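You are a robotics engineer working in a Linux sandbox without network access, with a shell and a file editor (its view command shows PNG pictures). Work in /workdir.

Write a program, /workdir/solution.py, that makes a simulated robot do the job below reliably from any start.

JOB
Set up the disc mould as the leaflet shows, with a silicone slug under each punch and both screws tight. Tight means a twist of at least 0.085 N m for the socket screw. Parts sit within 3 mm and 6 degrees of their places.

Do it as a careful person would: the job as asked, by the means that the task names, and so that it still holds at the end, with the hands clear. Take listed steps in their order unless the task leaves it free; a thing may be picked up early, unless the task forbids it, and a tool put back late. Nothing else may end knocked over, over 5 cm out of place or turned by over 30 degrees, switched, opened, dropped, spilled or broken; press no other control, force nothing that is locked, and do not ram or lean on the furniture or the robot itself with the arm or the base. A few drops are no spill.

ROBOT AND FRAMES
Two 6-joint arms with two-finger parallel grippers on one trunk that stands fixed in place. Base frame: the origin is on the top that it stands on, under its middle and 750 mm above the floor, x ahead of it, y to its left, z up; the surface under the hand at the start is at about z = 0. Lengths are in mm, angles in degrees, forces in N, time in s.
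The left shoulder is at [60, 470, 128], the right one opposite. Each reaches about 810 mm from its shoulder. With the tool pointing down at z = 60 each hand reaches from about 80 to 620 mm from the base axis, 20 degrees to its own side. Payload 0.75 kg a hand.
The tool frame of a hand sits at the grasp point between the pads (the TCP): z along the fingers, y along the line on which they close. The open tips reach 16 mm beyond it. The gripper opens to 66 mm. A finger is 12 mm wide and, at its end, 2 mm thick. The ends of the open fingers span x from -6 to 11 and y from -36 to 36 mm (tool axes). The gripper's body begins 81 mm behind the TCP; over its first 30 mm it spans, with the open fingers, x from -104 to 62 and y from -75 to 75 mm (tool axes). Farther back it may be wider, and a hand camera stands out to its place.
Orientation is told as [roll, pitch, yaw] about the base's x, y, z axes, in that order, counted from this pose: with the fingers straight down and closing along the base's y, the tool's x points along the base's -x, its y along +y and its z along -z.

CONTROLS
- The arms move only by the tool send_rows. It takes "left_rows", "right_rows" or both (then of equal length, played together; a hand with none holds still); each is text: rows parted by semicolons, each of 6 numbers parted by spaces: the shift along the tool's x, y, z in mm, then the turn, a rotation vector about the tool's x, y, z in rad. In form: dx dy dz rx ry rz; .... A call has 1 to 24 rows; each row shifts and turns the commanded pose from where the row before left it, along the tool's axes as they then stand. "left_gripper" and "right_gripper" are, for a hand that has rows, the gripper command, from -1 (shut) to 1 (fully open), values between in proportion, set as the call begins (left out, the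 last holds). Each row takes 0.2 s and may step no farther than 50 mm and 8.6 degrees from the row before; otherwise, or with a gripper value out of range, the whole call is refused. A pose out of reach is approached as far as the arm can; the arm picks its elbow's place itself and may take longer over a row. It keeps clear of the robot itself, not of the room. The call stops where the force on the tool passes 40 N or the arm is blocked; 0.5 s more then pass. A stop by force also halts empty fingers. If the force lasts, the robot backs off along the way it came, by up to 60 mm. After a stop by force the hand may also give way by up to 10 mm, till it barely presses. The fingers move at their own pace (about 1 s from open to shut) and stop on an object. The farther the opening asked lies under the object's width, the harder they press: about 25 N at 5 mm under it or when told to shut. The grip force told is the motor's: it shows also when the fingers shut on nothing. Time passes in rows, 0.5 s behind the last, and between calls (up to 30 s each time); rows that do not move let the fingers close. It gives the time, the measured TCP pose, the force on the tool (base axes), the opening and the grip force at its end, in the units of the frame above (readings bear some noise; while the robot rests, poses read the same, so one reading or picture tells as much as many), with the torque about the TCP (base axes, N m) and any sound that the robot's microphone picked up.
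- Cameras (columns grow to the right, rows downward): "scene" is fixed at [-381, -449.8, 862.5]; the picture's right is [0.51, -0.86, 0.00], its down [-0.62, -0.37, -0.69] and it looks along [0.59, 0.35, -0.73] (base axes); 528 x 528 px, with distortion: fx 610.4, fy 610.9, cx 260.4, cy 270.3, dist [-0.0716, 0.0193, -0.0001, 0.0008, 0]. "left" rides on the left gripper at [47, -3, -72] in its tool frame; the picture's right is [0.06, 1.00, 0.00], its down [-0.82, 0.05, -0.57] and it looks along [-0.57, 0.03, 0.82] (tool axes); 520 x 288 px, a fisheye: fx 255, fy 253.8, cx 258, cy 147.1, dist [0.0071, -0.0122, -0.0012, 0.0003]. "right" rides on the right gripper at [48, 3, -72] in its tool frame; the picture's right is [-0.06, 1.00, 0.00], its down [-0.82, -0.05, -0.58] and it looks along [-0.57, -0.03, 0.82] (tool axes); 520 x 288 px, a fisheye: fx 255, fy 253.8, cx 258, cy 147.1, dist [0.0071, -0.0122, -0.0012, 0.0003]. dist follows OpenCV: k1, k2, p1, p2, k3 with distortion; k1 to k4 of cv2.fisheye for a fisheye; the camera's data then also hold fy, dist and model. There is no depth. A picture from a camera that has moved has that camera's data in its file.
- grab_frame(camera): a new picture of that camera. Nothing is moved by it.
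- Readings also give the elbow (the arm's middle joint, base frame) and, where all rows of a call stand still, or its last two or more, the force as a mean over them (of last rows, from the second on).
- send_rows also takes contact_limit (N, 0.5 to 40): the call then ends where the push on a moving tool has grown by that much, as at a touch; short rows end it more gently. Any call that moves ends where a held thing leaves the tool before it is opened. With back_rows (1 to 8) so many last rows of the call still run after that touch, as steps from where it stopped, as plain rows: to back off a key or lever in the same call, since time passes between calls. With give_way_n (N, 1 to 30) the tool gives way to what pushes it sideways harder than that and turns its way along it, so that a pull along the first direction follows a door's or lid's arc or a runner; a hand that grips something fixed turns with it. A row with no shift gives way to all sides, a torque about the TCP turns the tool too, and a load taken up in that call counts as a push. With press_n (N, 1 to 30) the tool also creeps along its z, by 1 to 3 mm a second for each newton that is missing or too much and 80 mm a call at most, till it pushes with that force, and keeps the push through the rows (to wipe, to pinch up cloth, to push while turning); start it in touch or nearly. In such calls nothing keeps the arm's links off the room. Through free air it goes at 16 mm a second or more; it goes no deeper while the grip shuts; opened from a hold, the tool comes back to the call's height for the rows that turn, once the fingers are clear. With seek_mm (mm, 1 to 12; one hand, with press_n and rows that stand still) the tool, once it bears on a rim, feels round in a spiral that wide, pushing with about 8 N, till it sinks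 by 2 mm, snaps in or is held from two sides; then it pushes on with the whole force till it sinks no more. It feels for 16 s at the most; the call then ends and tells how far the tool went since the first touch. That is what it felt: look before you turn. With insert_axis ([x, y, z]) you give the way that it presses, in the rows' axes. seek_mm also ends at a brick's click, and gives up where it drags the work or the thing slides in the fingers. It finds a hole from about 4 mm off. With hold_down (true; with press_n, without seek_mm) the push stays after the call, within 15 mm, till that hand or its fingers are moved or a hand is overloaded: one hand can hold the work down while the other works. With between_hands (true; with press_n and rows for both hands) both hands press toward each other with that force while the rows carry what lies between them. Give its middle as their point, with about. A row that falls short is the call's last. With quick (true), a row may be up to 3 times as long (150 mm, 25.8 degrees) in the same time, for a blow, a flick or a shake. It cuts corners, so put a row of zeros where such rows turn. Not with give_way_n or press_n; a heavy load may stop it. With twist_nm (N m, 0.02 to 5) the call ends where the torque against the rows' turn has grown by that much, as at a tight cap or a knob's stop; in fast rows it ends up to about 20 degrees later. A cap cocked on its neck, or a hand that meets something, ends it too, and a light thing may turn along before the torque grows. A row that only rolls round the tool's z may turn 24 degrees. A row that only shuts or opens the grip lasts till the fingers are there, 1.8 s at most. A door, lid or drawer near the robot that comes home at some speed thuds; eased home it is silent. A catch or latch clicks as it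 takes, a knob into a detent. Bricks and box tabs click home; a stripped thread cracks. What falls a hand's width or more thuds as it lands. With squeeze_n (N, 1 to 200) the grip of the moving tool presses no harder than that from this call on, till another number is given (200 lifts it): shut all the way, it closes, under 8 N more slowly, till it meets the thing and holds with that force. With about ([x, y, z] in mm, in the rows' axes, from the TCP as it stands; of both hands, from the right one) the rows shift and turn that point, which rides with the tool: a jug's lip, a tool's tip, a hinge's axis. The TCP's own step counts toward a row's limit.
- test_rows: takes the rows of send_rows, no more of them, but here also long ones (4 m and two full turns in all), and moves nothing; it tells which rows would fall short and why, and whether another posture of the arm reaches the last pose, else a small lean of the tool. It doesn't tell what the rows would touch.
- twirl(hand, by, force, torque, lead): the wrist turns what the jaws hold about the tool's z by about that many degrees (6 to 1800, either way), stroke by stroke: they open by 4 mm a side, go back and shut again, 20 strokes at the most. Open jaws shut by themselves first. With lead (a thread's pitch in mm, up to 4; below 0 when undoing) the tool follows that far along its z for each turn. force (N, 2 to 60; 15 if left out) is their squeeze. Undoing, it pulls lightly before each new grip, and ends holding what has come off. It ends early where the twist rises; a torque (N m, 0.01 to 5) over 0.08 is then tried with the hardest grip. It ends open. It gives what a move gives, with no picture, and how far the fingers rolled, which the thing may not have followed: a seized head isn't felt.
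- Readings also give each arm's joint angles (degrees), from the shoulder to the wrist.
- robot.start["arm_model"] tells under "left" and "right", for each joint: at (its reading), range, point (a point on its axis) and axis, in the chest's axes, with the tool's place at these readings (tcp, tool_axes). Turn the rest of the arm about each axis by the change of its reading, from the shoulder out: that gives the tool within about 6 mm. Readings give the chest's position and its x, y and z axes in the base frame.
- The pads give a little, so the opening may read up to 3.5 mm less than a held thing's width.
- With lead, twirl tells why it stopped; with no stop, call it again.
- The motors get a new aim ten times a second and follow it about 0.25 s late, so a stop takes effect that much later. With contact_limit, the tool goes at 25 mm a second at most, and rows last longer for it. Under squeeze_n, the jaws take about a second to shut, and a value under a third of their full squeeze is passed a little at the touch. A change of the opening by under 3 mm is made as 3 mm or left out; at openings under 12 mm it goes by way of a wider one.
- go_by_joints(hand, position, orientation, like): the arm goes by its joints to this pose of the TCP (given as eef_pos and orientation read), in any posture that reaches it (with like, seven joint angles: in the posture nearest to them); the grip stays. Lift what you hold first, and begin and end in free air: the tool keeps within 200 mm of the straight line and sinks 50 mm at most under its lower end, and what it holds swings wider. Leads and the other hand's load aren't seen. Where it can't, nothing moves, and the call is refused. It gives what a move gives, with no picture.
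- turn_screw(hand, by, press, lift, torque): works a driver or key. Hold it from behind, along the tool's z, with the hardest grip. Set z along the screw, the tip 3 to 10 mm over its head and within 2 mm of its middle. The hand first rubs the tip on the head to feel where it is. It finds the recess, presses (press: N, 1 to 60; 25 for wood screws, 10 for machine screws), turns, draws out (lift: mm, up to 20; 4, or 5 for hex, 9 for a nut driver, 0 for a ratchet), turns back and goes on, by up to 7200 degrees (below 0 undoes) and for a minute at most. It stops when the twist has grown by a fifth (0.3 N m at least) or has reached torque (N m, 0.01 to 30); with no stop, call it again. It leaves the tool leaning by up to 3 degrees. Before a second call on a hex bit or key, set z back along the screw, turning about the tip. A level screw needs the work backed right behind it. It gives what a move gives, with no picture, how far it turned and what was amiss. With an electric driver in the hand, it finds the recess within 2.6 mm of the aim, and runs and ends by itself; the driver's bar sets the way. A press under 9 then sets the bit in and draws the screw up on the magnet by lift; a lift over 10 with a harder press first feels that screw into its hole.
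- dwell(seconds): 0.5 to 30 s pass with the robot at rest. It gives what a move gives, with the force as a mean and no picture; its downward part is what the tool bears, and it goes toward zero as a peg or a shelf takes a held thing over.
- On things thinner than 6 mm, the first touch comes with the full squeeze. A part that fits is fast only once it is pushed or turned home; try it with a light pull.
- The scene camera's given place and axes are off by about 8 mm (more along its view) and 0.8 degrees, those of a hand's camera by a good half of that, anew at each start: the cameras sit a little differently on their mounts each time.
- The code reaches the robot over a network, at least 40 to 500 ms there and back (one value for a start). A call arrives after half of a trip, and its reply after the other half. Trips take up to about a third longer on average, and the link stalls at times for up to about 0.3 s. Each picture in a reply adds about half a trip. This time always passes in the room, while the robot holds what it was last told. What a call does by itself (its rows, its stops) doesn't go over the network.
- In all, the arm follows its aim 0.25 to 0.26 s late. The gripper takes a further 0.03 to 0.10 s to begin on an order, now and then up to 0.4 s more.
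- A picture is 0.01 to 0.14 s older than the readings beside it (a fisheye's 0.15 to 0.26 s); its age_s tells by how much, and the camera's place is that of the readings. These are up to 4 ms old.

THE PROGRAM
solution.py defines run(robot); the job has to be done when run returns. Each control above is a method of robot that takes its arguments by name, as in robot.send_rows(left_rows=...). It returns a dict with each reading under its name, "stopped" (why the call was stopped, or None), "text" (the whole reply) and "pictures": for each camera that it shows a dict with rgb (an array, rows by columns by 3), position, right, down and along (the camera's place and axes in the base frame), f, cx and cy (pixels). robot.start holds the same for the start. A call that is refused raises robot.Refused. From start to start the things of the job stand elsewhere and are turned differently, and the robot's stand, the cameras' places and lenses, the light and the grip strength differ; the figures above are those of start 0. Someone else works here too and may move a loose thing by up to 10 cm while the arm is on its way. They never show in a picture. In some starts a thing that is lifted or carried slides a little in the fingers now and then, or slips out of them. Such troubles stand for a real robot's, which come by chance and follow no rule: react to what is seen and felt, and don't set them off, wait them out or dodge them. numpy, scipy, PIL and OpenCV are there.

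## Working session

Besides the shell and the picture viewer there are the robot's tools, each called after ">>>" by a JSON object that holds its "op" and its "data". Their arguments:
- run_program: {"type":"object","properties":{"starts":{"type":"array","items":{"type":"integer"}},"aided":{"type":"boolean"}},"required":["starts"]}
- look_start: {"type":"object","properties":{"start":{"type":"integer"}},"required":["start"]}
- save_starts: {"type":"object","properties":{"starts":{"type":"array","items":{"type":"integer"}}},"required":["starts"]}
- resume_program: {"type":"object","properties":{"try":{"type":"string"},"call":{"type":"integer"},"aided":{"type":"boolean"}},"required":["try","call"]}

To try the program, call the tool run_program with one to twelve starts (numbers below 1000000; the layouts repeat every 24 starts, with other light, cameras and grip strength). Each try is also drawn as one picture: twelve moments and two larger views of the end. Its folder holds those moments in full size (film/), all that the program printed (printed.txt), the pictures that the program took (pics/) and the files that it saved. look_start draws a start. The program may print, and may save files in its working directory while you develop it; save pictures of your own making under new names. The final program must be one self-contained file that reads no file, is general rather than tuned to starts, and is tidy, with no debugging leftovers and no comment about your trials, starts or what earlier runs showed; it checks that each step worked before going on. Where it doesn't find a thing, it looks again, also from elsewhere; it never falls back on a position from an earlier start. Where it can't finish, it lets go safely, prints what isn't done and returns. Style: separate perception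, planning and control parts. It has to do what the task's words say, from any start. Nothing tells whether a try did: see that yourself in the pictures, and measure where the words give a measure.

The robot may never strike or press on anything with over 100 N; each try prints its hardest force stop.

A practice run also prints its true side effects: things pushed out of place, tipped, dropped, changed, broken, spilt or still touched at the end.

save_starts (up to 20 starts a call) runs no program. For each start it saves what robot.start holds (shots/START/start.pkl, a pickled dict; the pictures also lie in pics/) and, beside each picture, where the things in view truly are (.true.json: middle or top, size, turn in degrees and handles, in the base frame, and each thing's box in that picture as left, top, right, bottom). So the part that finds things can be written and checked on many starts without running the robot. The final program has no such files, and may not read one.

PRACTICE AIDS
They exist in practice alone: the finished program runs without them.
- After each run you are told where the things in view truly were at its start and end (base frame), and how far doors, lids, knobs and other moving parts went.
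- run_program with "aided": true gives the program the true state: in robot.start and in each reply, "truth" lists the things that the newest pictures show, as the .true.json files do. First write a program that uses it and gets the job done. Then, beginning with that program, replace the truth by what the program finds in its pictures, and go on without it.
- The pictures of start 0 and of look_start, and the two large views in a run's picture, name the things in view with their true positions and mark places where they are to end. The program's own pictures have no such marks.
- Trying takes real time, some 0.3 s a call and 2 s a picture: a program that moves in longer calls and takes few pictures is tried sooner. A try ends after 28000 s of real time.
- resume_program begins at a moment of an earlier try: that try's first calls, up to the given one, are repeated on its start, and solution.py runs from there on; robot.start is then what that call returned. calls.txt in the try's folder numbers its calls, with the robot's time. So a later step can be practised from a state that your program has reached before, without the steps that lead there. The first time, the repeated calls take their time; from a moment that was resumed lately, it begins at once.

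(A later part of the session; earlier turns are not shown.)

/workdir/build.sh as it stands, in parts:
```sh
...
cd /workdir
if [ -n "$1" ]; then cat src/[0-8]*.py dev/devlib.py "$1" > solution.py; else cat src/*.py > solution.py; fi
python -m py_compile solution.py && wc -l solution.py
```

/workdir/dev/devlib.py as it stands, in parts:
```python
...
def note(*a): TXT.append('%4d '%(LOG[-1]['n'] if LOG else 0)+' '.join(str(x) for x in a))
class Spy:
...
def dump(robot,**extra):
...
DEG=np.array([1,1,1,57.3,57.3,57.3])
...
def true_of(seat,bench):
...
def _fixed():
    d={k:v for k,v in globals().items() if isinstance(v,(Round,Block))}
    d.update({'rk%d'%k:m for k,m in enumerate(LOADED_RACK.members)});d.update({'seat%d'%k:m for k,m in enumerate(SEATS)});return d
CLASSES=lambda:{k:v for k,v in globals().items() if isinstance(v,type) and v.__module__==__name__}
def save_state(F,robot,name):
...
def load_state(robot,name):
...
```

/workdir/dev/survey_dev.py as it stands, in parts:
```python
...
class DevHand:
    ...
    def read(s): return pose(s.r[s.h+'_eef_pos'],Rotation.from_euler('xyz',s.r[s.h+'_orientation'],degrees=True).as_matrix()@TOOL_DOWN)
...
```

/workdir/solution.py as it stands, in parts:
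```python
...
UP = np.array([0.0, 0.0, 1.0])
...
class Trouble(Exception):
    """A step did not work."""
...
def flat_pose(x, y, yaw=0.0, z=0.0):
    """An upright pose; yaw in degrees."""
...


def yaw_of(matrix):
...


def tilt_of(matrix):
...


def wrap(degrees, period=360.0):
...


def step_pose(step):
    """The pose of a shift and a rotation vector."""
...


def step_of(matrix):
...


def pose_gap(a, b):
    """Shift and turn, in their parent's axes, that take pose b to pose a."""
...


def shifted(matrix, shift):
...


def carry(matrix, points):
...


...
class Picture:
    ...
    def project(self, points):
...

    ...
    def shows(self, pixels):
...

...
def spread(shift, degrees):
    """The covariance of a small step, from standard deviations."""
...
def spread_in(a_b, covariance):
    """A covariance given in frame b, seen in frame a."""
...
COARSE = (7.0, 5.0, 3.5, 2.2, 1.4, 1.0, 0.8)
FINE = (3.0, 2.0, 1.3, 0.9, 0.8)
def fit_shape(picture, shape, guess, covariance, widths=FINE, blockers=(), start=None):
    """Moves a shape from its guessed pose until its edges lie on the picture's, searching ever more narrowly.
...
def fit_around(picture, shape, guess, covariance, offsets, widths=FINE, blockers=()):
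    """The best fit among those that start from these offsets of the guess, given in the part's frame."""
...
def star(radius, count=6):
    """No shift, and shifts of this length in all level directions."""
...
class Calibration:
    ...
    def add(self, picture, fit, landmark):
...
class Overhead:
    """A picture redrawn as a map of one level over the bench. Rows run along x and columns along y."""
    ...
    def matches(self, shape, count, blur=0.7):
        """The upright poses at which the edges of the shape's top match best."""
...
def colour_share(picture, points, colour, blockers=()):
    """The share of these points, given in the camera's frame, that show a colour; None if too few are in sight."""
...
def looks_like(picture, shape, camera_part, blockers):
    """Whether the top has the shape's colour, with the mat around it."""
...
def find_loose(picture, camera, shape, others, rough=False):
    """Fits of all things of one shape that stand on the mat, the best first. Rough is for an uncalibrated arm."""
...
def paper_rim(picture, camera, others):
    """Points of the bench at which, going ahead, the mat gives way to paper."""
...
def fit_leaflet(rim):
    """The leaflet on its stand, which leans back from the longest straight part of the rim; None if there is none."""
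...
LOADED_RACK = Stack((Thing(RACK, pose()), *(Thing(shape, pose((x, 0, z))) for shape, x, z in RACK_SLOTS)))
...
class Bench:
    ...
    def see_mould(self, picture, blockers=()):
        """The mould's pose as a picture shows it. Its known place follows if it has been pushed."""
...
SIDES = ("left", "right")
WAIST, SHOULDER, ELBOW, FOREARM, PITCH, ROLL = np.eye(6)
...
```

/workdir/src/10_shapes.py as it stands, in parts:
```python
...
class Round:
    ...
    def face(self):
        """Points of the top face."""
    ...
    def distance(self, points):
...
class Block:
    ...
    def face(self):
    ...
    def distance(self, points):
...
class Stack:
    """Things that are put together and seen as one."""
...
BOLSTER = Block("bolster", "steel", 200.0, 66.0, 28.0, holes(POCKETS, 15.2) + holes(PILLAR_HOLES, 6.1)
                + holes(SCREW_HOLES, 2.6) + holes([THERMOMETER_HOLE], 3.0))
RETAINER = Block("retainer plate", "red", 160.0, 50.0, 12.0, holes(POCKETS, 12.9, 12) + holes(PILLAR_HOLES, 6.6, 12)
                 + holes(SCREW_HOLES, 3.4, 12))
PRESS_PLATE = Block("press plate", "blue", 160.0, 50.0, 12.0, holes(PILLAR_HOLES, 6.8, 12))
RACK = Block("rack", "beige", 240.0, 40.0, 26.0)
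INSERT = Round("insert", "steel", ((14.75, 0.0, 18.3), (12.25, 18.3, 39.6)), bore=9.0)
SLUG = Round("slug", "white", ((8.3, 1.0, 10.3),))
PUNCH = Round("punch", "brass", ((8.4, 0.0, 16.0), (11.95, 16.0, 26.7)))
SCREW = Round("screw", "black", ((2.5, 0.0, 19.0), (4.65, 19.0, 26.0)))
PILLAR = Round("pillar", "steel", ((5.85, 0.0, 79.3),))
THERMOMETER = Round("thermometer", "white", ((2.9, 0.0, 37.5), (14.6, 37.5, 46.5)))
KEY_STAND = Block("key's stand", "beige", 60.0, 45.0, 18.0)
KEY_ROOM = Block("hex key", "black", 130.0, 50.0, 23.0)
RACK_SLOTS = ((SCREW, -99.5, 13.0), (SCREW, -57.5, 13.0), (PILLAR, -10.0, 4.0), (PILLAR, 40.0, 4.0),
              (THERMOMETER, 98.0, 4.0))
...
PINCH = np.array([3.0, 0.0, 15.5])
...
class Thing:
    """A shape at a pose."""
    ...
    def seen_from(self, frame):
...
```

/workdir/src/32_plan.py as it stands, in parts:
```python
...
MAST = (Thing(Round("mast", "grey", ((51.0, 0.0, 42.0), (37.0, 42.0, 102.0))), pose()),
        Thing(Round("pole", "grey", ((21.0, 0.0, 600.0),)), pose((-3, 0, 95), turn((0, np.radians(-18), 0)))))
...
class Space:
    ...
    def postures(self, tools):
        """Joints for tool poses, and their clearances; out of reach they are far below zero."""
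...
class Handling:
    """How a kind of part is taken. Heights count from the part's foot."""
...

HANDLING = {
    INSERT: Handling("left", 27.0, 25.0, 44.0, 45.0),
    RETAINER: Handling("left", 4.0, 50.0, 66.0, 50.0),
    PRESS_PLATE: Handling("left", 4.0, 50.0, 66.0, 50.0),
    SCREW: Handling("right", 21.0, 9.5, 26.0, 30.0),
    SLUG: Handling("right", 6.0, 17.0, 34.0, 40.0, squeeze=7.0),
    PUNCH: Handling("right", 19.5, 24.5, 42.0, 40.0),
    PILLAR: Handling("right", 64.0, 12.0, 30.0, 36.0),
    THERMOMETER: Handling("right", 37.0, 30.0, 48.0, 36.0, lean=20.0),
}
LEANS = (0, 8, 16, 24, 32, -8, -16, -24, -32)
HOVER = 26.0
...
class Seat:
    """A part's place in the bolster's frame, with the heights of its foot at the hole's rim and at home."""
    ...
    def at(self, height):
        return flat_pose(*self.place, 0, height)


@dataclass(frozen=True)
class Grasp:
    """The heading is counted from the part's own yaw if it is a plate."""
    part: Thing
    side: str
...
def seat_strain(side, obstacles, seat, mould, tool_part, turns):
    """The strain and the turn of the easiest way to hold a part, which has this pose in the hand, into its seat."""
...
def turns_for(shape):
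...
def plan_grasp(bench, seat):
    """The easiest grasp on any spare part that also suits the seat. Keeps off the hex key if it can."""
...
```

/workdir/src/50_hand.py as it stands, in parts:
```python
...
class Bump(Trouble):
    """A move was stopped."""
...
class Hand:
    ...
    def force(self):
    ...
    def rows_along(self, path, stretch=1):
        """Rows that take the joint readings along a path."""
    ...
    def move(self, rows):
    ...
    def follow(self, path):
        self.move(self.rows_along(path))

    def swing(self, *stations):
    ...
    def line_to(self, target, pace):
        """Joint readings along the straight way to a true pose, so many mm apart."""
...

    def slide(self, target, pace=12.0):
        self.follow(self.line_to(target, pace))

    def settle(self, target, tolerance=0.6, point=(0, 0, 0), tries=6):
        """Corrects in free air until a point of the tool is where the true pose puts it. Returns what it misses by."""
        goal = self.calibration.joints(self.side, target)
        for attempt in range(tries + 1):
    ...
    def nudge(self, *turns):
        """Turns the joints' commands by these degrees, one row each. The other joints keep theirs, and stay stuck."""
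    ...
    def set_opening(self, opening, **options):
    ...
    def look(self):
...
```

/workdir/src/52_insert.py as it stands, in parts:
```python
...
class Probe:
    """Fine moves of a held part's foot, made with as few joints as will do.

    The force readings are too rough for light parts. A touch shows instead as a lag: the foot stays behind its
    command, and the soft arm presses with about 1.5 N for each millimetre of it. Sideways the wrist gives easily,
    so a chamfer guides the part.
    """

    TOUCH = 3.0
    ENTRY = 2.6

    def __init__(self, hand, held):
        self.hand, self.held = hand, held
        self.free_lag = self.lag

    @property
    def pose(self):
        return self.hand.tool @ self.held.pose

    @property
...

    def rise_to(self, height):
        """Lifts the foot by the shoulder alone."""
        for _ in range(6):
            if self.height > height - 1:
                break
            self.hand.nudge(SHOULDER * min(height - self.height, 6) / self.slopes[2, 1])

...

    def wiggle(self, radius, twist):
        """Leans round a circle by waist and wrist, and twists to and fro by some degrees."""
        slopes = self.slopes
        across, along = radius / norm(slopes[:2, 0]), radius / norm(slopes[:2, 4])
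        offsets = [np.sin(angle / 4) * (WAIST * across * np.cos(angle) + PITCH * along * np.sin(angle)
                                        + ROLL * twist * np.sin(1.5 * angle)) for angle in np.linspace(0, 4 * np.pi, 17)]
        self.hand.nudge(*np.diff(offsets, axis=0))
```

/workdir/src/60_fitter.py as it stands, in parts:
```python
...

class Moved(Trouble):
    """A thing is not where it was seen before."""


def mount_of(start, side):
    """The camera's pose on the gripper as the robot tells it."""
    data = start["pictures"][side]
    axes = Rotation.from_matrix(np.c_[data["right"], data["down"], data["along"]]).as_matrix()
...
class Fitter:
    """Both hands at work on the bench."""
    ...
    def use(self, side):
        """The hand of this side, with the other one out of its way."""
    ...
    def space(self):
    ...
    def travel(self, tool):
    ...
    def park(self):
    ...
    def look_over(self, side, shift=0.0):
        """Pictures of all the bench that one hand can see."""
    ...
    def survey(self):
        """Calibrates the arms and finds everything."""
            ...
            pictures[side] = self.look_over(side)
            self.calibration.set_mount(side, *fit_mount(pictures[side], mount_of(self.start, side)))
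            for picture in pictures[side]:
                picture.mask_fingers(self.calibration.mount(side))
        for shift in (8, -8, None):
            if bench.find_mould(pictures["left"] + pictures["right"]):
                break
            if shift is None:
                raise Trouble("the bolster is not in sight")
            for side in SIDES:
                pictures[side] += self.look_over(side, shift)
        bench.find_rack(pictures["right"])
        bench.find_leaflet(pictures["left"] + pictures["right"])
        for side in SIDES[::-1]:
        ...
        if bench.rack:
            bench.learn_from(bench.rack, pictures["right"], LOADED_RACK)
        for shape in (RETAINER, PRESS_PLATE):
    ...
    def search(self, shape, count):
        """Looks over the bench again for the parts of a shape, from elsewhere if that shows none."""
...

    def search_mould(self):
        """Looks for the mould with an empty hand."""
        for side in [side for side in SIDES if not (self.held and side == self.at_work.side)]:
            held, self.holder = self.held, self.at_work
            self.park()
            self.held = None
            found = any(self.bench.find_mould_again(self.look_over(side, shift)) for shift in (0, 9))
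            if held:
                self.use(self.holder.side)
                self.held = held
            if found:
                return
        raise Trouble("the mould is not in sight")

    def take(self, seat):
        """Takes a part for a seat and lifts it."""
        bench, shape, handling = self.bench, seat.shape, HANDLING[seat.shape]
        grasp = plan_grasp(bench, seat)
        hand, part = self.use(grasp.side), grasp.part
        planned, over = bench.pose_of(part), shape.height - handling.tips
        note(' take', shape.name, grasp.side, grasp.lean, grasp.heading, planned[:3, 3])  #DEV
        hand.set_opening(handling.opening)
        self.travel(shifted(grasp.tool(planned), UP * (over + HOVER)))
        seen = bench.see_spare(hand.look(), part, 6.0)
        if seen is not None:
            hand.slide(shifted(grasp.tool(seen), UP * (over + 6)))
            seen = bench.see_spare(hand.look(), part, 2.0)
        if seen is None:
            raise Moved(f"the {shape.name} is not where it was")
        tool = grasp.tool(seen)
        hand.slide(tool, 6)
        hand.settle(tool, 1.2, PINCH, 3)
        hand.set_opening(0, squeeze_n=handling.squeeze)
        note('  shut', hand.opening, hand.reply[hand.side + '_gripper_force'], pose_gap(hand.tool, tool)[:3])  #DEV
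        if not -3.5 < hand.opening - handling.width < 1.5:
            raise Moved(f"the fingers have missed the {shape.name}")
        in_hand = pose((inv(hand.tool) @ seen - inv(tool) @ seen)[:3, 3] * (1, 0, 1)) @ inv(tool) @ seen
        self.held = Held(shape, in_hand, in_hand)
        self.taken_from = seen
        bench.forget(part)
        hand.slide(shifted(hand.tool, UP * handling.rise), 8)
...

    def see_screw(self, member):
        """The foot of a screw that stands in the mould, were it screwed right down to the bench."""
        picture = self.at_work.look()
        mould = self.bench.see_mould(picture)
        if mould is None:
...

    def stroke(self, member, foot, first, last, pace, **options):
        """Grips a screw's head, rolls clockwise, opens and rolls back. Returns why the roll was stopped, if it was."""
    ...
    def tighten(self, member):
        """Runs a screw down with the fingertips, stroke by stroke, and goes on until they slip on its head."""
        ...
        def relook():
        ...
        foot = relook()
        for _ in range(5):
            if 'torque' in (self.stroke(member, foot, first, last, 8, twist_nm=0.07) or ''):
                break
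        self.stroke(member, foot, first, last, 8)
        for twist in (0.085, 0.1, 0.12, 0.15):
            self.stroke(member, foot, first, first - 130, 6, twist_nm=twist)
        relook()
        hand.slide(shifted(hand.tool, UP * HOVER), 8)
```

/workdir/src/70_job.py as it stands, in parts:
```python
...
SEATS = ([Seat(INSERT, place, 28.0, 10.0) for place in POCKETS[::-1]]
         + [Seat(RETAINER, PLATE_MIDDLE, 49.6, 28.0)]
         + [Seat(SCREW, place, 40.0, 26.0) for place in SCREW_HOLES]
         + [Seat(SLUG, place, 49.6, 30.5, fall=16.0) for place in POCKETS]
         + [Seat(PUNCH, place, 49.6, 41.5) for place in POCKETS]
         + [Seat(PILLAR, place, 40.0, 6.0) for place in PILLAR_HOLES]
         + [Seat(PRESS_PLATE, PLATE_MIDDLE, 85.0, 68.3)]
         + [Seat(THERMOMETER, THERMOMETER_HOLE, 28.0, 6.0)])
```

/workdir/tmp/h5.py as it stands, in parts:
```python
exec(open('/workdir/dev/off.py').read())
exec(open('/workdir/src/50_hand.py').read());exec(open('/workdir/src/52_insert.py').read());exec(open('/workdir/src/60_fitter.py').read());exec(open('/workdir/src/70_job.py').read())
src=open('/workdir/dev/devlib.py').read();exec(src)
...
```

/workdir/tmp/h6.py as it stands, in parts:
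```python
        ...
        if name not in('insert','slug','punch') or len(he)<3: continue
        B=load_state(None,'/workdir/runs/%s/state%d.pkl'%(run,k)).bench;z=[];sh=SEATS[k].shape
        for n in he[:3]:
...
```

```bash
cd /workdir
cat > src/26_bench.py <<'E'


# ======================================================================================================
# Perception: what lies where
# ======================================================================================================

HELD_SPREAD = spread((0.7, 0.3, 0.5), (0.8, 2.0, 1))
SLID_SPREAD = spread((3.0, 0.5, 4.0), (2, 8, 3))
SLIDES = [step_pose((x, 0, z, 0, np.radians(pivot), 0)) for x in (-4, 0, 4) for z in (-3, 0, 3, 7) for pivot in (-10, 0, 10)]


@dataclass(eq=False)
class Holder(Thing):
    """The mould or the rack, with what stands in it. Members are in its frame, and the first is its own body."""
    members: list

    @property
    def whole(self):
        return Stack(tuple(self.members))


@dataclass(eq=False)
class Held(Thing):
    """A thing in the tool's frame. Fits start from its anchor, so that their errors do not add up."""
    anchor: np.ndarray
    planned: np.ndarray


def upright(matrix, level=None):
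    return flat_pose(*matrix[:2, 3], yaw_of(matrix), matrix[2, 3] if level is None else level)


def within(picture, camera, thing):
    """The share of a thing's top that lies in the picture, and not too far off."""
    points = carry(inv(camera) @ thing.pose, thing.shape.face())
    return np.mean(picture.shows(picture.project(points)) & (norm(points, axis=1) < 420))


class Bench:
    """The things on the bench, as the pictures have shown them."""

    def __init__(self, calibration):
        self.calibration = calibration
        self.mould = self.rack = self.leaflet = self.key = None
        self.racked = [Thing(RACK, pose()), *(Thing(shape, pose((x, 0, z))) for shape, x, z in RACK_SLOTS)]
        self.loose = []

    def things(self, without=None):
        """Everything that is known, in the base frame."""
        joined = [Thing(member.shape, holder.pose @ member.pose) for holder in (self.mould, self.rack) if holder
                  for member in holder.members if without not in (holder, member)]
        return joined + [thing for thing in (*self.loose, self.leaflet) if thing and thing is not without]

    def blockers(self, camera, without=None):
        return [thing.seen_from(camera) for thing in (*self.things(without), *MAST)]

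    def pose_of(self, part):
        return self.rack.pose @ part.pose if part in self.racked else part.pose

    def spares(self, shape):
        return [part for part in self.loose + (self.racked if self.rack else []) if part.shape is shape]

    def forget(self, part):
        (self.racked if part in self.racked else self.loose).remove(part)

    def fits_of(self, thing, pictures):
        """For each picture that should show a thing, its fit there."""
        pairs = []
        for picture in pictures:
            camera = self.calibration.camera(picture)
            if within(picture, camera, thing) > 0.4:
                blockers = self.blockers(camera, thing)
                fit = fit_around(picture, thing.whole if isinstance(thing, Holder) else thing.shape, inv(camera) @ thing.pose,
                                 spread((4, 4, 2), (0.6, 0.6, 2)), star(4, 3), COARSE[1:], blockers)
                if not looks_like(picture, thing.shape, fit.pose, blockers):
                    fit.score = min(fit.score, 0.3)
                pairs += [(picture, fit)] * bool(fit.seen > 0.3)
        return pairs

    def candidates(self, shape, pictures):
        """Things of one shape that are not known yet, those that most pictures agree on first."""
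        found = []
        for picture in pictures:
            camera = self.calibration.camera(picture)
            for fit in find_loose(picture, camera, shape, [*self.things(), *MAST]):
                seen = upright(camera @ fit.pose, 0.0)
                found += ([Holder(RACK, seen @ flat_pose(0, 0, half), self.racked) for half in (0, 180)] if shape is RACK
                          else [Thing(shape, seen)])
        distinct = [a for k, a in enumerate(found)
                    if not any(norm(pose_gap(a.pose, b.pose) * (1, 1, 1, 9, 9, 9)) < 5 for b in found[:k])]
        support = {thing: sum(fit.seen ** 2 * (fit.score - 0.5) for _, fit in self.fits_of(thing, pictures))
                   for thing in distinct}
        ranked = []
        for thing in sorted(distinct, key=lambda thing: -support[thing]):
            if support[thing] > 0.04 and all(norm(thing.place - other.place) > 18 for other in ranked):
                ranked.append(thing)
        note('cands', shape.name, [(t.place[:2].round().tolist(), round(float(support[t]), 2)) for t in ranked])  #DEV
        return ranked

    def learn_from(self, thing, pictures):
        """Calibrates the arms on a flat thing."""
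        for picture, fit in self.fits_of(thing, pictures):
            if fit.score > (0.6 if thing is self.rack else 0.75) and fit.seen > 0.45:
                self.calibration.add(picture, fit, thing)

    def find_mould(self, pictures):
        """Finds the bolster with arms that are not calibrated yet, and takes a first calibration from it."""
        sightings = [(picture, fit) for picture in pictures
                     for fit in find_loose(picture, self.calibration.camera(picture), BOLSTER, list(MAST), rough=True)]
        sightings.sort(key=lambda pair: -pair[1].seen * (pair[1].score - 0.65))
        mould, chosen = None, {}
        for picture, fit in sightings:
            seen = upright(self.calibration.camera(picture) @ fit.pose, 0.0)
            note('bolster', picture.side, '%.2f %.2f' % (fit.score, fit.seen), seen[:2, 3], round(yaw_of(seen)))  #DEV
            mould = mould or Holder(BOLSTER, seen, [Thing(BOLSTER, pose())])
            if abs(wrap(yaw_of(seen) - yaw_of(mould.pose))) < 15 and norm(seen[:3, 3] - mould.place) < 70:
                chosen.setdefault(picture.side, (picture, fit))
        if len(chosen) < len(self.calibration.arms):
            return False
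        self.mould = mould
        for picture, fit in chosen.values():
            self.calibration.add(picture, fit, mould)
        return True

    def find_mould_again(self, pictures):
        """Finds the mould, with all that is in it, by its uppermost plate."""
        plate = [member for member in self.mould.members if isinstance(member.shape, Block)][-1]
        best = (0.08, None)
        for picture in pictures:
            camera = self.calibration.camera(picture)
            for guess in Overhead(picture, camera, plate.place[2] + plate.shape.height, 2.5).matches(plate.shape, 2):
                for half in (0, 180):
                    fit = fit_shape(picture, self.mould.whole, inv(camera) @ guess @ flat_pose(0, 0, half) @ inv(plate.pose),
                                    spread((4, 4, 2), (0.6, 0.6, 3)), COARSE[1:])
                    best = max(best, (fit.seen * (fit.score - 0.6), camera @ fit.pose), key=lambda option: option[0])
        if best[1] is not None:
            self.mould.pose = upright(best[1], 0.0)
        return best[1] is not None

    def find_leaflet(self, pictures):
        self.leaflet = None
        self.leaflet = fit_leaflet(np.vstack([paper_rim(p, self.calibration.camera(p), self.things()) for p in pictures]))

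    def find_rack(self, pictures):
        self.rack = None
        self.rack = next(iter(self.candidates(RACK, pictures)), None)

    def find_key(self, pictures):
        for stand in self.candidates(KEY_STAND, pictures)[:1]:
            self.key = Thing(KEY_ROOM, stand.pose)

    def find_parts(self, shape, count, pictures):
        """Drops the loose things of a shape that the pictures show to be gone, and makes up their number."""
        for thing in [thing for thing in self.loose if thing.shape is shape]:
            fits = self.fits_of(thing, pictures)
            if fits and max(fit.score for _, fit in fits) < 0.5:
                self.loose.remove(thing)
        missing = count - len(self.spares(shape))
        if missing > 0:
            self.loose += self.candidates(shape, pictures)[:missing]

    def see_holder(self, picture, holder, blockers=(), guess=None):
        """The pose at which a picture shows the mould or the rack; None if it is not near its place.

        Its known place follows if it has been pushed.
        """
        camera = self.calibration.camera(picture)
        guess = inv(camera) @ (holder.pose if guess is None else guess)
        fit = fit_around(picture, holder.whole, guess, spread((2, 2, 2.5), (0.35, 0.35, 0.5)),
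                         [pose(UP * z) for z in (0, -3, 3)], COARSE[2:], blockers)
        if fit.score < 0.6 and fit.seen > 0.12:
            fit = fit_around(picture, holder.whole, guess, spread((5, 5, 2.5), (0.35, 0.35, 2.5)), star(7), COARSE, blockers)
        note('  group %s %.2f %.2f' % (holder.shape.name, fit.score, fit.seen), step_of(inv(guess) @ fit.pose) * DEG)  #DEV
        if fit.score < 0.55 or fit.seen < 0.12:
            return None
        seen = camera @ fit.pose
        if norm(pose_gap(seen, holder.pose) * (1, 1, 0, 0, 0, 80)) > 2.5:
            holder.pose = upright(seen, 0.0)
        return seen

    def see_member(self, picture, mould, member, blockers=(), rise=0.2):
        """The fit, in the mould's frame, of a part that is in it. It may stand higher by about rise."""
        camera_mould = inv(self.calibration.camera(picture)) @ mould
        others = [*blockers, *(Thing(m.shape, camera_mould @ m.pose) for m in self.mould.members if m is not member)]
        fit = fit_around(picture, member.shape, camera_mould @ member.pose, spread((0.4, 0.4, rise), (rise / 4, rise / 4, 0.5)),
                         [pose(UP * z) for z in np.arange(0, 3 * rise, 3)], FINE[1:], others)
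        fit.pose = inv(camera_mould) @ fit.pose
        return fit

    def see_spare(self, picture, part, guess=None):
        """Where a picture shows a part that is still to be set in; None if it is not near its place or the guess."""
        camera, reach = self.calibration.camera(picture), 6.0 if guess is None else 2.0
        if guess is None and part in self.racked:
            rack = self.see_holder(picture, self.rack)
            if rack is not None:
                guess, reach = upright(rack @ part.pose), 2.0
        guess = self.pose_of(part) if guess is None else guess
        blockers, flat = self.blockers(camera, part), isinstance(part.shape, Block)
        fit = fit_around(picture, part.shape, inv(camera) @ guess, spread((reach, reach, 2 if flat else 0.3), (0.3, 0.3, 3)),
                         star(reach), COARSE if reach > 3 else FINE, blockers)
        note('  spare %s %.2f %.2f' % (part.shape.name, fit.score, fit.seen), (camera @ fit.pose)[:3, 3] - guess[:3, 3])  #DEV
        share = colour_share(picture, carry(fit.pose, part.shape.face()), part.shape.colour, blockers)
        if fit.score < (0.4 if part in self.racked else 0.5) or share is None or share < 0.4:
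            return None
        return upright(camera @ fit.pose)

    def see_held(self, picture, held):
        """Updates a held part's pose in the tool's frame. Returns the fit's score."""
        mount = self.calibration.mount(picture.side)
        guess, pinch = inv(mount) @ held.anchor, inv(held.anchor) @ pose(PINCH)
        fit = fit_shape(picture, held.shape, guess, spread_in(pinch, HELD_SPREAD), FINE[1:])
        slid = fit_around(picture, held.shape, guess, spread_in(pinch, SLID_SPREAD),
                          [pinch @ slide @ inv(pinch) for slide in SLIDES])
        note('  held %.2f %.2f' % (fit.score, fit.seen), step_of(inv(pinch) @ inv(guess) @ fit.pose @ pinch) * DEG, 'slid %.2f' % slid.score, step_of(inv(pinch) @ inv(guess) @ slid.pose @ pinch) * DEG, picture.opening)  #DEV
        if slid.score > fit.score + (0.3 if held.shape is SLUG else 0.18):
            fit, held.anchor = slid, mount @ slid.pose
        held.pose = mount @ fit.pose
        return fit.score
E
python - <<'E'
import re
p='src/10_shapes.py';s=open(p).read()
open(p,'w').write(s)
p='src/32_plan.py';s=open(p).read()
old=s[s.index('HANDLING = {'):s.index('LEANS = ')]
s=s.replace(old,'''HANDLING = {
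    INSERT: Handling("left", 24.0, 25.0, 44.0, 45.0),
    RETAINER: Handling("left", 3.5, 50.0, 66.0, 50.0),
    PRESS_PLATE: Handling("left", 3.5, 50.0, 66.0, 50.0),
    SCREW: Handling("right", 18.5, 9.5, 26.0, 30.0),
    SLUG: Handling("right", 6.5, 16.5, 34.0, 40.0, squeeze=200.0),
    PUNCH: Handling("right", 15.0, 24.5, 42.0, 40.0),
    PILLAR: Handling("right", 63.0, 12.0, 30.0, 36.0),
    THERMOMETER: Handling("right", 35.0, 30.0, 48.0, 36.0, lean=20.0),
}
''')
open(p,'w').write(s)
p='src/50_hand.py';s=open(p).read()
s=s.replace('''        self.move(self.rows_along(path))
''','''        """Follows a path, and comes to rest."""
        self.move([*self.rows_along(path), np.zeros(6)])
''')
s=s.replace('''    def slide(self, target, pace=12.0):
        self.follow(self.line_to(target, pace))
''','''    def slide(self, target, pace=12.0):
        self.follow(self.line_to(target, pace))

    def rise(self, height):
        self.slide(shifted(self.tool, UP * height), 8)
''')
open(p,'w').write(s)
p='src/52_insert.py';s=open(p).read()
old=s[s.index('    def rise_to(self'):s.index('    def wiggle(')]
new='''    def bears(self, lag):
        """Whether the foot stays so far behind, or the force on it is more than friction accounts for."""
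        return self.lag - self.free_lag > lag or self.hand.force[2] > self.MOST_FORCE

    def back_off(self):
        """Lifts the foot clear, by the shoulder alone."""
        height = self.height + 5
        for _ in range(8):
            if self.height > height:
                break
            self.hand.nudge(SHOULDER * 5 / self.slopes[2, 1])

    def enter(self, goal):
        """Comes down by the shoulder while waist and wrist steer. Tells whether the foot went in at the goal pose."""
        joints, axes = ([0, 1, 4, 5], [0, 1, 2, 5]) if isinstance(self.held.shape, Block) else ([0, 1, 4], [0, 1, 2])
        self.free_lag, tolerance = np.inf, 0.6
        for _ in range(36):
            before, slopes = self.height, self.slopes
            gap = before - goal[2, 3]
            if gap < -self.ENTRY:
                return True
            if gap < 1.5 and not np.isfinite(self.free_lag):
                self.free_lag = self.lag
            if self.bears(self.TOUCH if gap < 1.5 else 2 * self.TOUCH):
                return False
            steer = np.zeros(6)
            steer[joints] = np.linalg.solve(slopes[np.ix_(axes, joints)], pose_gap(goal, self.pose)[axes])
            steer[1] = 0
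            miss = norm((slopes @ steer)[[0, 1, 5]] * (1, 1, 65 * (len(axes) > 3)))
            steers = miss > (0.4 if gap > 0.8 else 1.1)
            waits = gap < 4 and miss > tolerance and steers
            tolerance += 0.12 * waits
            down = 0 if waits else np.clip(gap - 2.5, 1.7, 3)
            self.hand.nudge(np.clip(0.6 * steer, -0.8, 0.8) * steers - SHOULDER * down / slopes[2, 1])
            note('     gap %.1f miss %.1f down %.1f lag %.1f' % (gap, miss, down, self.lag - self.free_lag), (self.pose - goal)[:3, 3], self.hand.force[2])  #DEV
            if down and goal[2, 3] + 0.8 < self.height < before - 0.8:
                self.free_lag = self.lag
        return False

    def sink(self, height):
        """Goes straight down to a height, or until it bears on something."""
        for _ in range(40):
            if self.height < height or self.bears(self.TOUCH + 1):
                break
            self.hand.nudge(np.linalg.solve(self.slopes, np.r_[0, 0, -2.2, 0, 0, 0]))
        note('     sunk %.1f lag %.1f' % (self.height - height, self.lag - self.free_lag), self.hand.force[2])  #DEV

'''
s=s.replace(old,new).replace("    ENTRY = 2.6\n","    ENTRY = 2.6\n    MOST_FORCE = 10.0\n")
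open(p,'w').write(s)

p='src/60_fitter.py';s=open(p).read()
s=s.replace('bench.learn_from(bench.rack, pictures["right"], LOADED_RACK)','bench.learn_from(bench.rack, pictures["right"])')
old=s[s.index('    def search_mould(self'):s.index('    def see_screw(')]
new='''    def search_mould(self):
        """Looks for the mould with an empty hand, while the other keeps what it holds."""
        held, carrier = self.held, self.at_work
        self.park()
        self.held = None
        found = any(self.bench.find_mould_again(self.look_over(side, shift))
                    for side in SIDES if not (held and side == carrier.side) for shift in (0, 9))
        if held:
            self.use(carrier.side)
            self.held = held
        if not found:
            raise Trouble("the mould is not in sight")

    def take(self, seat):
        """Takes a part for a seat and lifts it."""
        bench, shape, handling = self.bench, seat.shape, HANDLING[seat.shape]
        grasp = plan_grasp(bench, seat)
        hand, part = self.use(grasp.side), grasp.part
        over = shape.height - handling.tips
        note(' take', shape.name, grasp.side, grasp.lean, grasp.heading, bench.pose_of(part)[:3, 3])  #DEV
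        hand.set_opening(handling.opening)
        self.travel(shifted(grasp.tool(bench.pose_of(part)), UP * (over + HOVER)))
        seen = bench.see_spare(hand.look(), part)
        if seen is not None:
            hand.slide(shifted(grasp.tool(seen), UP * (over + 6)))
            seen = bench.see_spare(hand.look(), part, seen)
        if seen is None:
            raise Moved(f"the {shape.name} is not where it was")
        tool = grasp.tool(seen)
        hand.slide(tool, 6)
        hand.settle(tool, 1.0, PINCH, 4)
        hand.set_opening(0, squeeze_n=handling.squeeze)
        note('  shut', hand.opening, hand.reply[hand.side + '_gripper_force'], pose_gap(hand.tool, tool)[:3])  #DEV
        if not -3.5 < hand.opening - handling.width < 1.5:
            raise Moved(f"the fingers have missed the {shape.name}")
        planned = inv(tool) @ seen
        in_hand = pose((inv(hand.tool) @ seen - planned)[:3, 3] * (1, 0, 1)) @ planned
        self.held, self.taken_from = Held(shape, in_hand, in_hand, planned), seen
        bench.forget(part)
        hand.rise(handling.rise)
        self.see_held(hand.look())

    @property
    def holds(self):
        """Whether the fingers are still on the part."""
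        return self.held is not None and self.at_work.opening > HANDLING[self.held.shape].width - 4

    def see_held(self, picture):
        if not self.holds:
            raise Bump(f"the {self.held.shape.name} has slipped out")
        self.bench.see_held(picture, self.held)

    def see_hole(self, seat, mould=None):
        """Looks at the held part and at the mould. Returns the mould's pose as it suits this seat."""
        bench, hand = self.bench, self.at_work
        picture = hand.look()
        self.see_held(picture)
        blockers = [self.held.seen_from(self.calibration.mount(hand.side))]
        seen = bench.see_holder(picture, bench.mould, blockers, mould)
        if seen is None:
            if mould is None:
                raise Moved("the mould is not where it was")
            return mould
        hole = seat.at(seat.rim)[:3, 3]
        rim = carry(seen, hole)
        for member in bench.mould.members:
            if seat.opens_in(member):
                fit = bench.see_member(picture, seen, member, blockers)
                note('  target %.2f %.2f' % (fit.score, fit.seen), carry(fit.pose @ inv(member.pose), hole) - hole)  #DEV
                rim = carry(seen @ fit.pose @ inv(member.pose), hole)
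        level = upright(seen)
        return shifted(level, rim - carry(level, hole))

    def set_in(self, seat):
        """Carries the held part to its seat, feels it in and lets go."""
        bench, hand, held = self.bench, self.at_work, self.held
        cost, angle = seat_strain(hand.side, bench.things(), seat, bench.mould.pose, held.planned, turns_for(seat.shape))
        if not np.isfinite(cost):
            raise Askew(f"this grasp of the {seat.shape.name} does not suit its seat")

        def tool_over(mould, gap):
            if tilt_of(inv(held.planned) @ held.pose) > 14:
                raise Askew(f"the {seat.shape.name} lies askew in the hand")
            return mould @ seat.at(seat.rim + gap) @ flat_pose(0, 0, angle) @ inv(held.pose)

        flat, over = isinstance(seat.shape, Block), tool_over(bench.mould.pose, HOVER)
        self.travel(self.beside(over) if flat else over)
        mould = self.see_hole(seat)
        if flat:
            hand.slide(tool_over(mould, HOVER))
        probe = Probe(hand, held)
        for aim in self.AIMS:
            hand.slide(tool_over(mould, 10), 8)
            mould = self.see_hole(seat, mould)
            note('  peck', aim, pose_gap(probe.pose, tool_over(mould, 0) @ held.pose) * DEG)  #DEV
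            if abs(probe.height - mould[2, 3] - seat.rim - 10) > 5 or tilt_of(probe.pose) > 1.2:
                hand.slide(tool_over(mould, 10), 8)
            if probe.enter(shifted(tool_over(mould, 0) @ held.pose, (*aim, 0))):
                break
            probe.back_off()
        else:
            raise Askew(f"the {seat.shape.name} does not go in")
        bottom = mould[2, 3] + seat.home + seat.fall
        probe.sink(bottom - 2)
        for radius in (2.0, 4.0, 4.0):
            if probe.height > bottom + (3.5 if seat.shape is SCREW else 1.5):
                probe.wiggle(radius, 1.0 if flat else 4.0)
                probe.sink(bottom - 2)
        note('  sunk to %.1f' % (probe.height - mould[2, 3]))  #DEV
        self.let_go()

    def beside(self, tool):
        """A pose next to this one, which shows what a held plate hides, and how high a part stands."""
        options = [shifted(tool, tool[:3, 1] * shift) for shift in (-52, 52)]
        return options[np.argmax(self.space().postures(options)[1])]

    def let_go(self):
        hand, shape = self.at_work, self.held.shape
        hand.set_opening(HANDLING[shape].width + 8, squeeze_n=200)
        self.held = None
        hand.rise(shape.height - HANDLING[shape].tips + HOVER)

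    def put_down(self):
        """Stands the held part on the bench where it was taken from."""
        hand, held = self.at_work, self.held
        place = upright(self.taken_from, 0.0)
        self.travel(shifted(place, UP * HOVER) @ inv(held.planned))
        hand.slide(shifted(place, UP * 9) @ inv(held.planned), 8)
        probe = Probe(hand, held)
        probe.sink(-3)
        self.bench.loose.append(Thing(held.shape, upright(probe.pose, 0.0)))
        self.let_go()

    def check(self, seat):
        """Looks whether a part is home in its seat, and enters it in the mould if so."""
        bench, hand = self.bench, self.at_work
        member = Thing(seat.shape, seat.at(seat.home))
        bench.mould.members.append(member)
        for k in range(2):
            if k:
                hand.slide(self.beside(hand.tool), 20)
            picture = hand.look()
            mould = bench.see_holder(picture, bench.mould)
            fit = bench.see_member(picture, bench.mould.pose if mould is None else mould, member, rise=5.0)
            note('  check %.2f %.2f' % (fit.score, fit.seen), pose_gap(fit.pose, member.pose) * DEG, true_of(seat, bench))  #DEV

'''
s=s.replace(old,new)
s=s.replace('''class Moved(Trouble):
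    """A thing is not where it was seen before."""
''','''class Moved(Trouble):
    """A thing is not where it was seen before."""


class Askew(Trouble):
    """A part cannot be set in as it is held."""
''')
s=s.replace("mould = self.bench.see_mould(picture)","mould = self.bench.see_holder(picture, self.bench.mould)")
old=s[s.index("        for _ in range(5):\n            if 'torque'"):]
s=s.replace(old,'''        for _ in range(5):
            if 'torque' in (self.stroke(member, foot, first, last, 8, twist_nm=0.07) or ''):
                break
        for _ in range(3):
            foot = relook()
            self.stroke(member, foot, first, last, 8)
        relook()
        hand.rise(HOVER)
''')
open(p,'w').write(s)

p='src/32_plan.py';s=open(p).read()
s=s.replace('''        return flat_pose(*self.place, 0, height)
''','''        return flat_pose(*self.place, 0, height)

    def opens_in(self, member):
        """Whether the hole's rim lies in the top of this member of the mould."""
        rim = carry(inv(member.pose), [(*self.place, self.rim)])
        return abs(rim[0, 2] - member.shape.height) < 1 and member.shape.distance(rim)[0] < 1
''')
open(p,'w').write(s)
p='src/70_job.py';s=open(p).read()
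s=s.replace("Seat(PILLAR, place, 40.0, 6.0)","Seat(PILLAR, place, 40.0, 10.0)").replace("PLATE_MIDDLE, 85.0, 68.3","PLATE_MIDDLE, 89.3, 68.0").replace("THERMOMETER_HOLE, 28.0, 6.0","THERMOMETER_HOLE, 28.0, 10.0").replace("49.6, 41.5","49.6, 41.2").replace("49.6, 30.5, fall=16.0","49.6, 30.3, fall=14.5")
open(p,'w').write(s)
p='dev/devlib.py';s=open(p).read()
s=s.replace("d.update({'rk%d'%k:m for k,m in enumerate(LOADED_RACK.members)});","")
open(p,'w').write(s)
E
cat > dev/e11.py <<'E'
RESUME=None
def run(robot):
    import traceback
    robot=Spy(robot);F=Fitter(robot)
    def back(seat):
        h=F.at_work
        if h is None: return
        if not F.holds:
            F.held=None;h.set_opening(HANDLING[seat.shape].width+10,squeeze_n=200)
        h.rise(35);h.look()
    try:
        if RESUME: F=load_state(robot,'/workdir/runs/%s/state%d.pkl'%RESUME)
        else: F.survey();note('cal',[F.calibration.errors[h][:8] for h in SIDES]);note([(t.shape.name[:4],t.place[:2].round().tolist()) for t in F.bench.things()])
        for k,seat in enumerate(SEATS):
            if RESUME and k<RESUME[1]: continue
            robot.tag='%d %s'%(k,seat.shape.name);note('==',robot.tag);save_state(F,robot,'state%d.pkl'%k)
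            count=sum(s.shape is seat.shape for s in SEATS[k:])
            for attempt in range(4):
                try:
                    if not F.held:
                        if attempt or not F.bench.spares(seat.shape): F.search(seat.shape,count)
                        F.take(seat)
                    F.set_in(seat);F.check(seat);break
                except Trouble as e:
                    note('TROUBLE',type(e).__name__,e);print(robot.tag,str(e)[:70]);back(seat)
                    if F.held and isinstance(e,Moved): F.search_mould()
                    if F.held and isinstance(e,Askew):
                        if F.taken_from[2,3]>3: raise
                        F.put_down()
                    if 'in sight' in str(e): break
            if k==5:
                for m in [m for m in F.bench.mould.members if m.shape is SCREW]:
                    note('== tighten');save_state(F,robot,'state%d.pkl'%(50+(m.place[0]>0)))
                    try: F.tighten(m)
                    except Trouble as e: note('TROUBLE',e);print('tighten',str(e)[:60]);back(seat)
            if k%3==2: dump(robot,cal=(F.calibration.errors,F.calibration.mounts))
        F.park()
    except Trouble as e: note('END',e);print('END',robot.tag,str(e)[:60])
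    except Exception: note(traceback.format_exc());print('CRASH',robot.tag)
    finally: dump(robot,cal=(F.calibration.errors,F.calibration.mounts),B=F.bench.mould and F.bench.mould.pose)
E
./build.sh dev/e11.py; grep -n "members\|see_mould\|LOADED" src/*.py | grep -v 26_bench | cut -c1-140; python -m pyflakes solution.py 2>&1 | head
```

```text
1938 solution.py
src/10_shapes.py:151:    members: tuple
src/10_shapes.py:155:        for member in self.members:
src/10_shapes.py:158:            seen = ~hidden_by([other for other in self.members if other is not member], points, eye)
src/60_fitter.py:188:        for member in bench.mould.members:
src/60_fitter.py:260:        bench.mould.members.append(member)
python3.13: No module named pyflakes
```

```bash
cd /workdir && ls && ls src dev runs | head -100 && wc -l src/*.py dev/*.py
```

```text
__pycache__
build.sh
dev
pics
runs
shots
solution.py
src
start0
tmp
dev:
base0.py
base1.py
base2.py
bol.py
common.py
cover.py
cstat.py
devlib.py
e1.py
e10.py
e11.py
e2.py
e3.py
e4.py
e4lib.py
e5.py
e6.py
e7.py
e8.py
e9.py
fing.py
kin.py
lagview.py
meas.py
off.py
r1.py
r2.py
survey_dev.py
t1.py
t2.py
util.py
vis0.py

runs:
003_start0
004_start0
004_start1
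004_start5
004_start8
005_start5
006_start0
006_start10
006_start12
006_start15
006_start19
006_start2
006_start22
006_start6
007_start0
008_start0
009_start0
010_start0
011_start0
012_start0
013_start0
014_start0
015_start0
016_start0
016_start7
017_start0
018_start0
019_start0
020_start0
021_start0
022_start0
023_start1
023_start10
023_start11
023_start12
023_start2
023_start3
023_start4
023_start5
023_start6
023_start7
023_start8
023_start9
024_start4
025_start4

src:
00_head.py
10_shapes.py
20_picture.py
22_calib.py
24_find.py
26_bench.py
30_kin.py
32_plan.py
50_hand.py
52_insert.py
60_fitter.py
70_job.py
    81 src/00_head.py
   242 src/10_shapes.py
   151 src/20_picture.py
   115 src/22_calib.py
   132 src/24_find.py
   218 src/26_bench.py
    81 src/30_kin.py
   246 src/32_plan.py
   154 src/50_hand.py
    93 src/52_insert.py
   328 src/60_fitter.py
    14 src/70_job.py
    34 dev/base0.py
    40 dev/base1.py
    31 dev/base2.py
    48 dev/bol.py
    18 dev/common.py
    27 dev/cover.py
    23 dev/cstat.py
    43 dev/devlib.py
    38 dev/e1.py
    16 dev/e10.py
    40 dev/e11.py
    20 dev/e2.py
    29 dev/e3.py
    62 dev/e4.py
    63 dev/e4lib.py
    18 dev/e5.py
    20 dev/e6.py
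    18 dev/e7.py
    29 dev/e8.py
    25 dev/e9.py
    55 dev/fing.py
    23 dev/kin.py
    21 dev/lagview.py
    44 dev/meas.py
    50 dev/off.py
     9 dev/r1.py
    18 dev/r2.py
    37 dev/survey_dev.py
    25 dev/t1.py
    28 dev/t2.py
    33 dev/util.py
    67 dev/vis0.py
  2907 total
```

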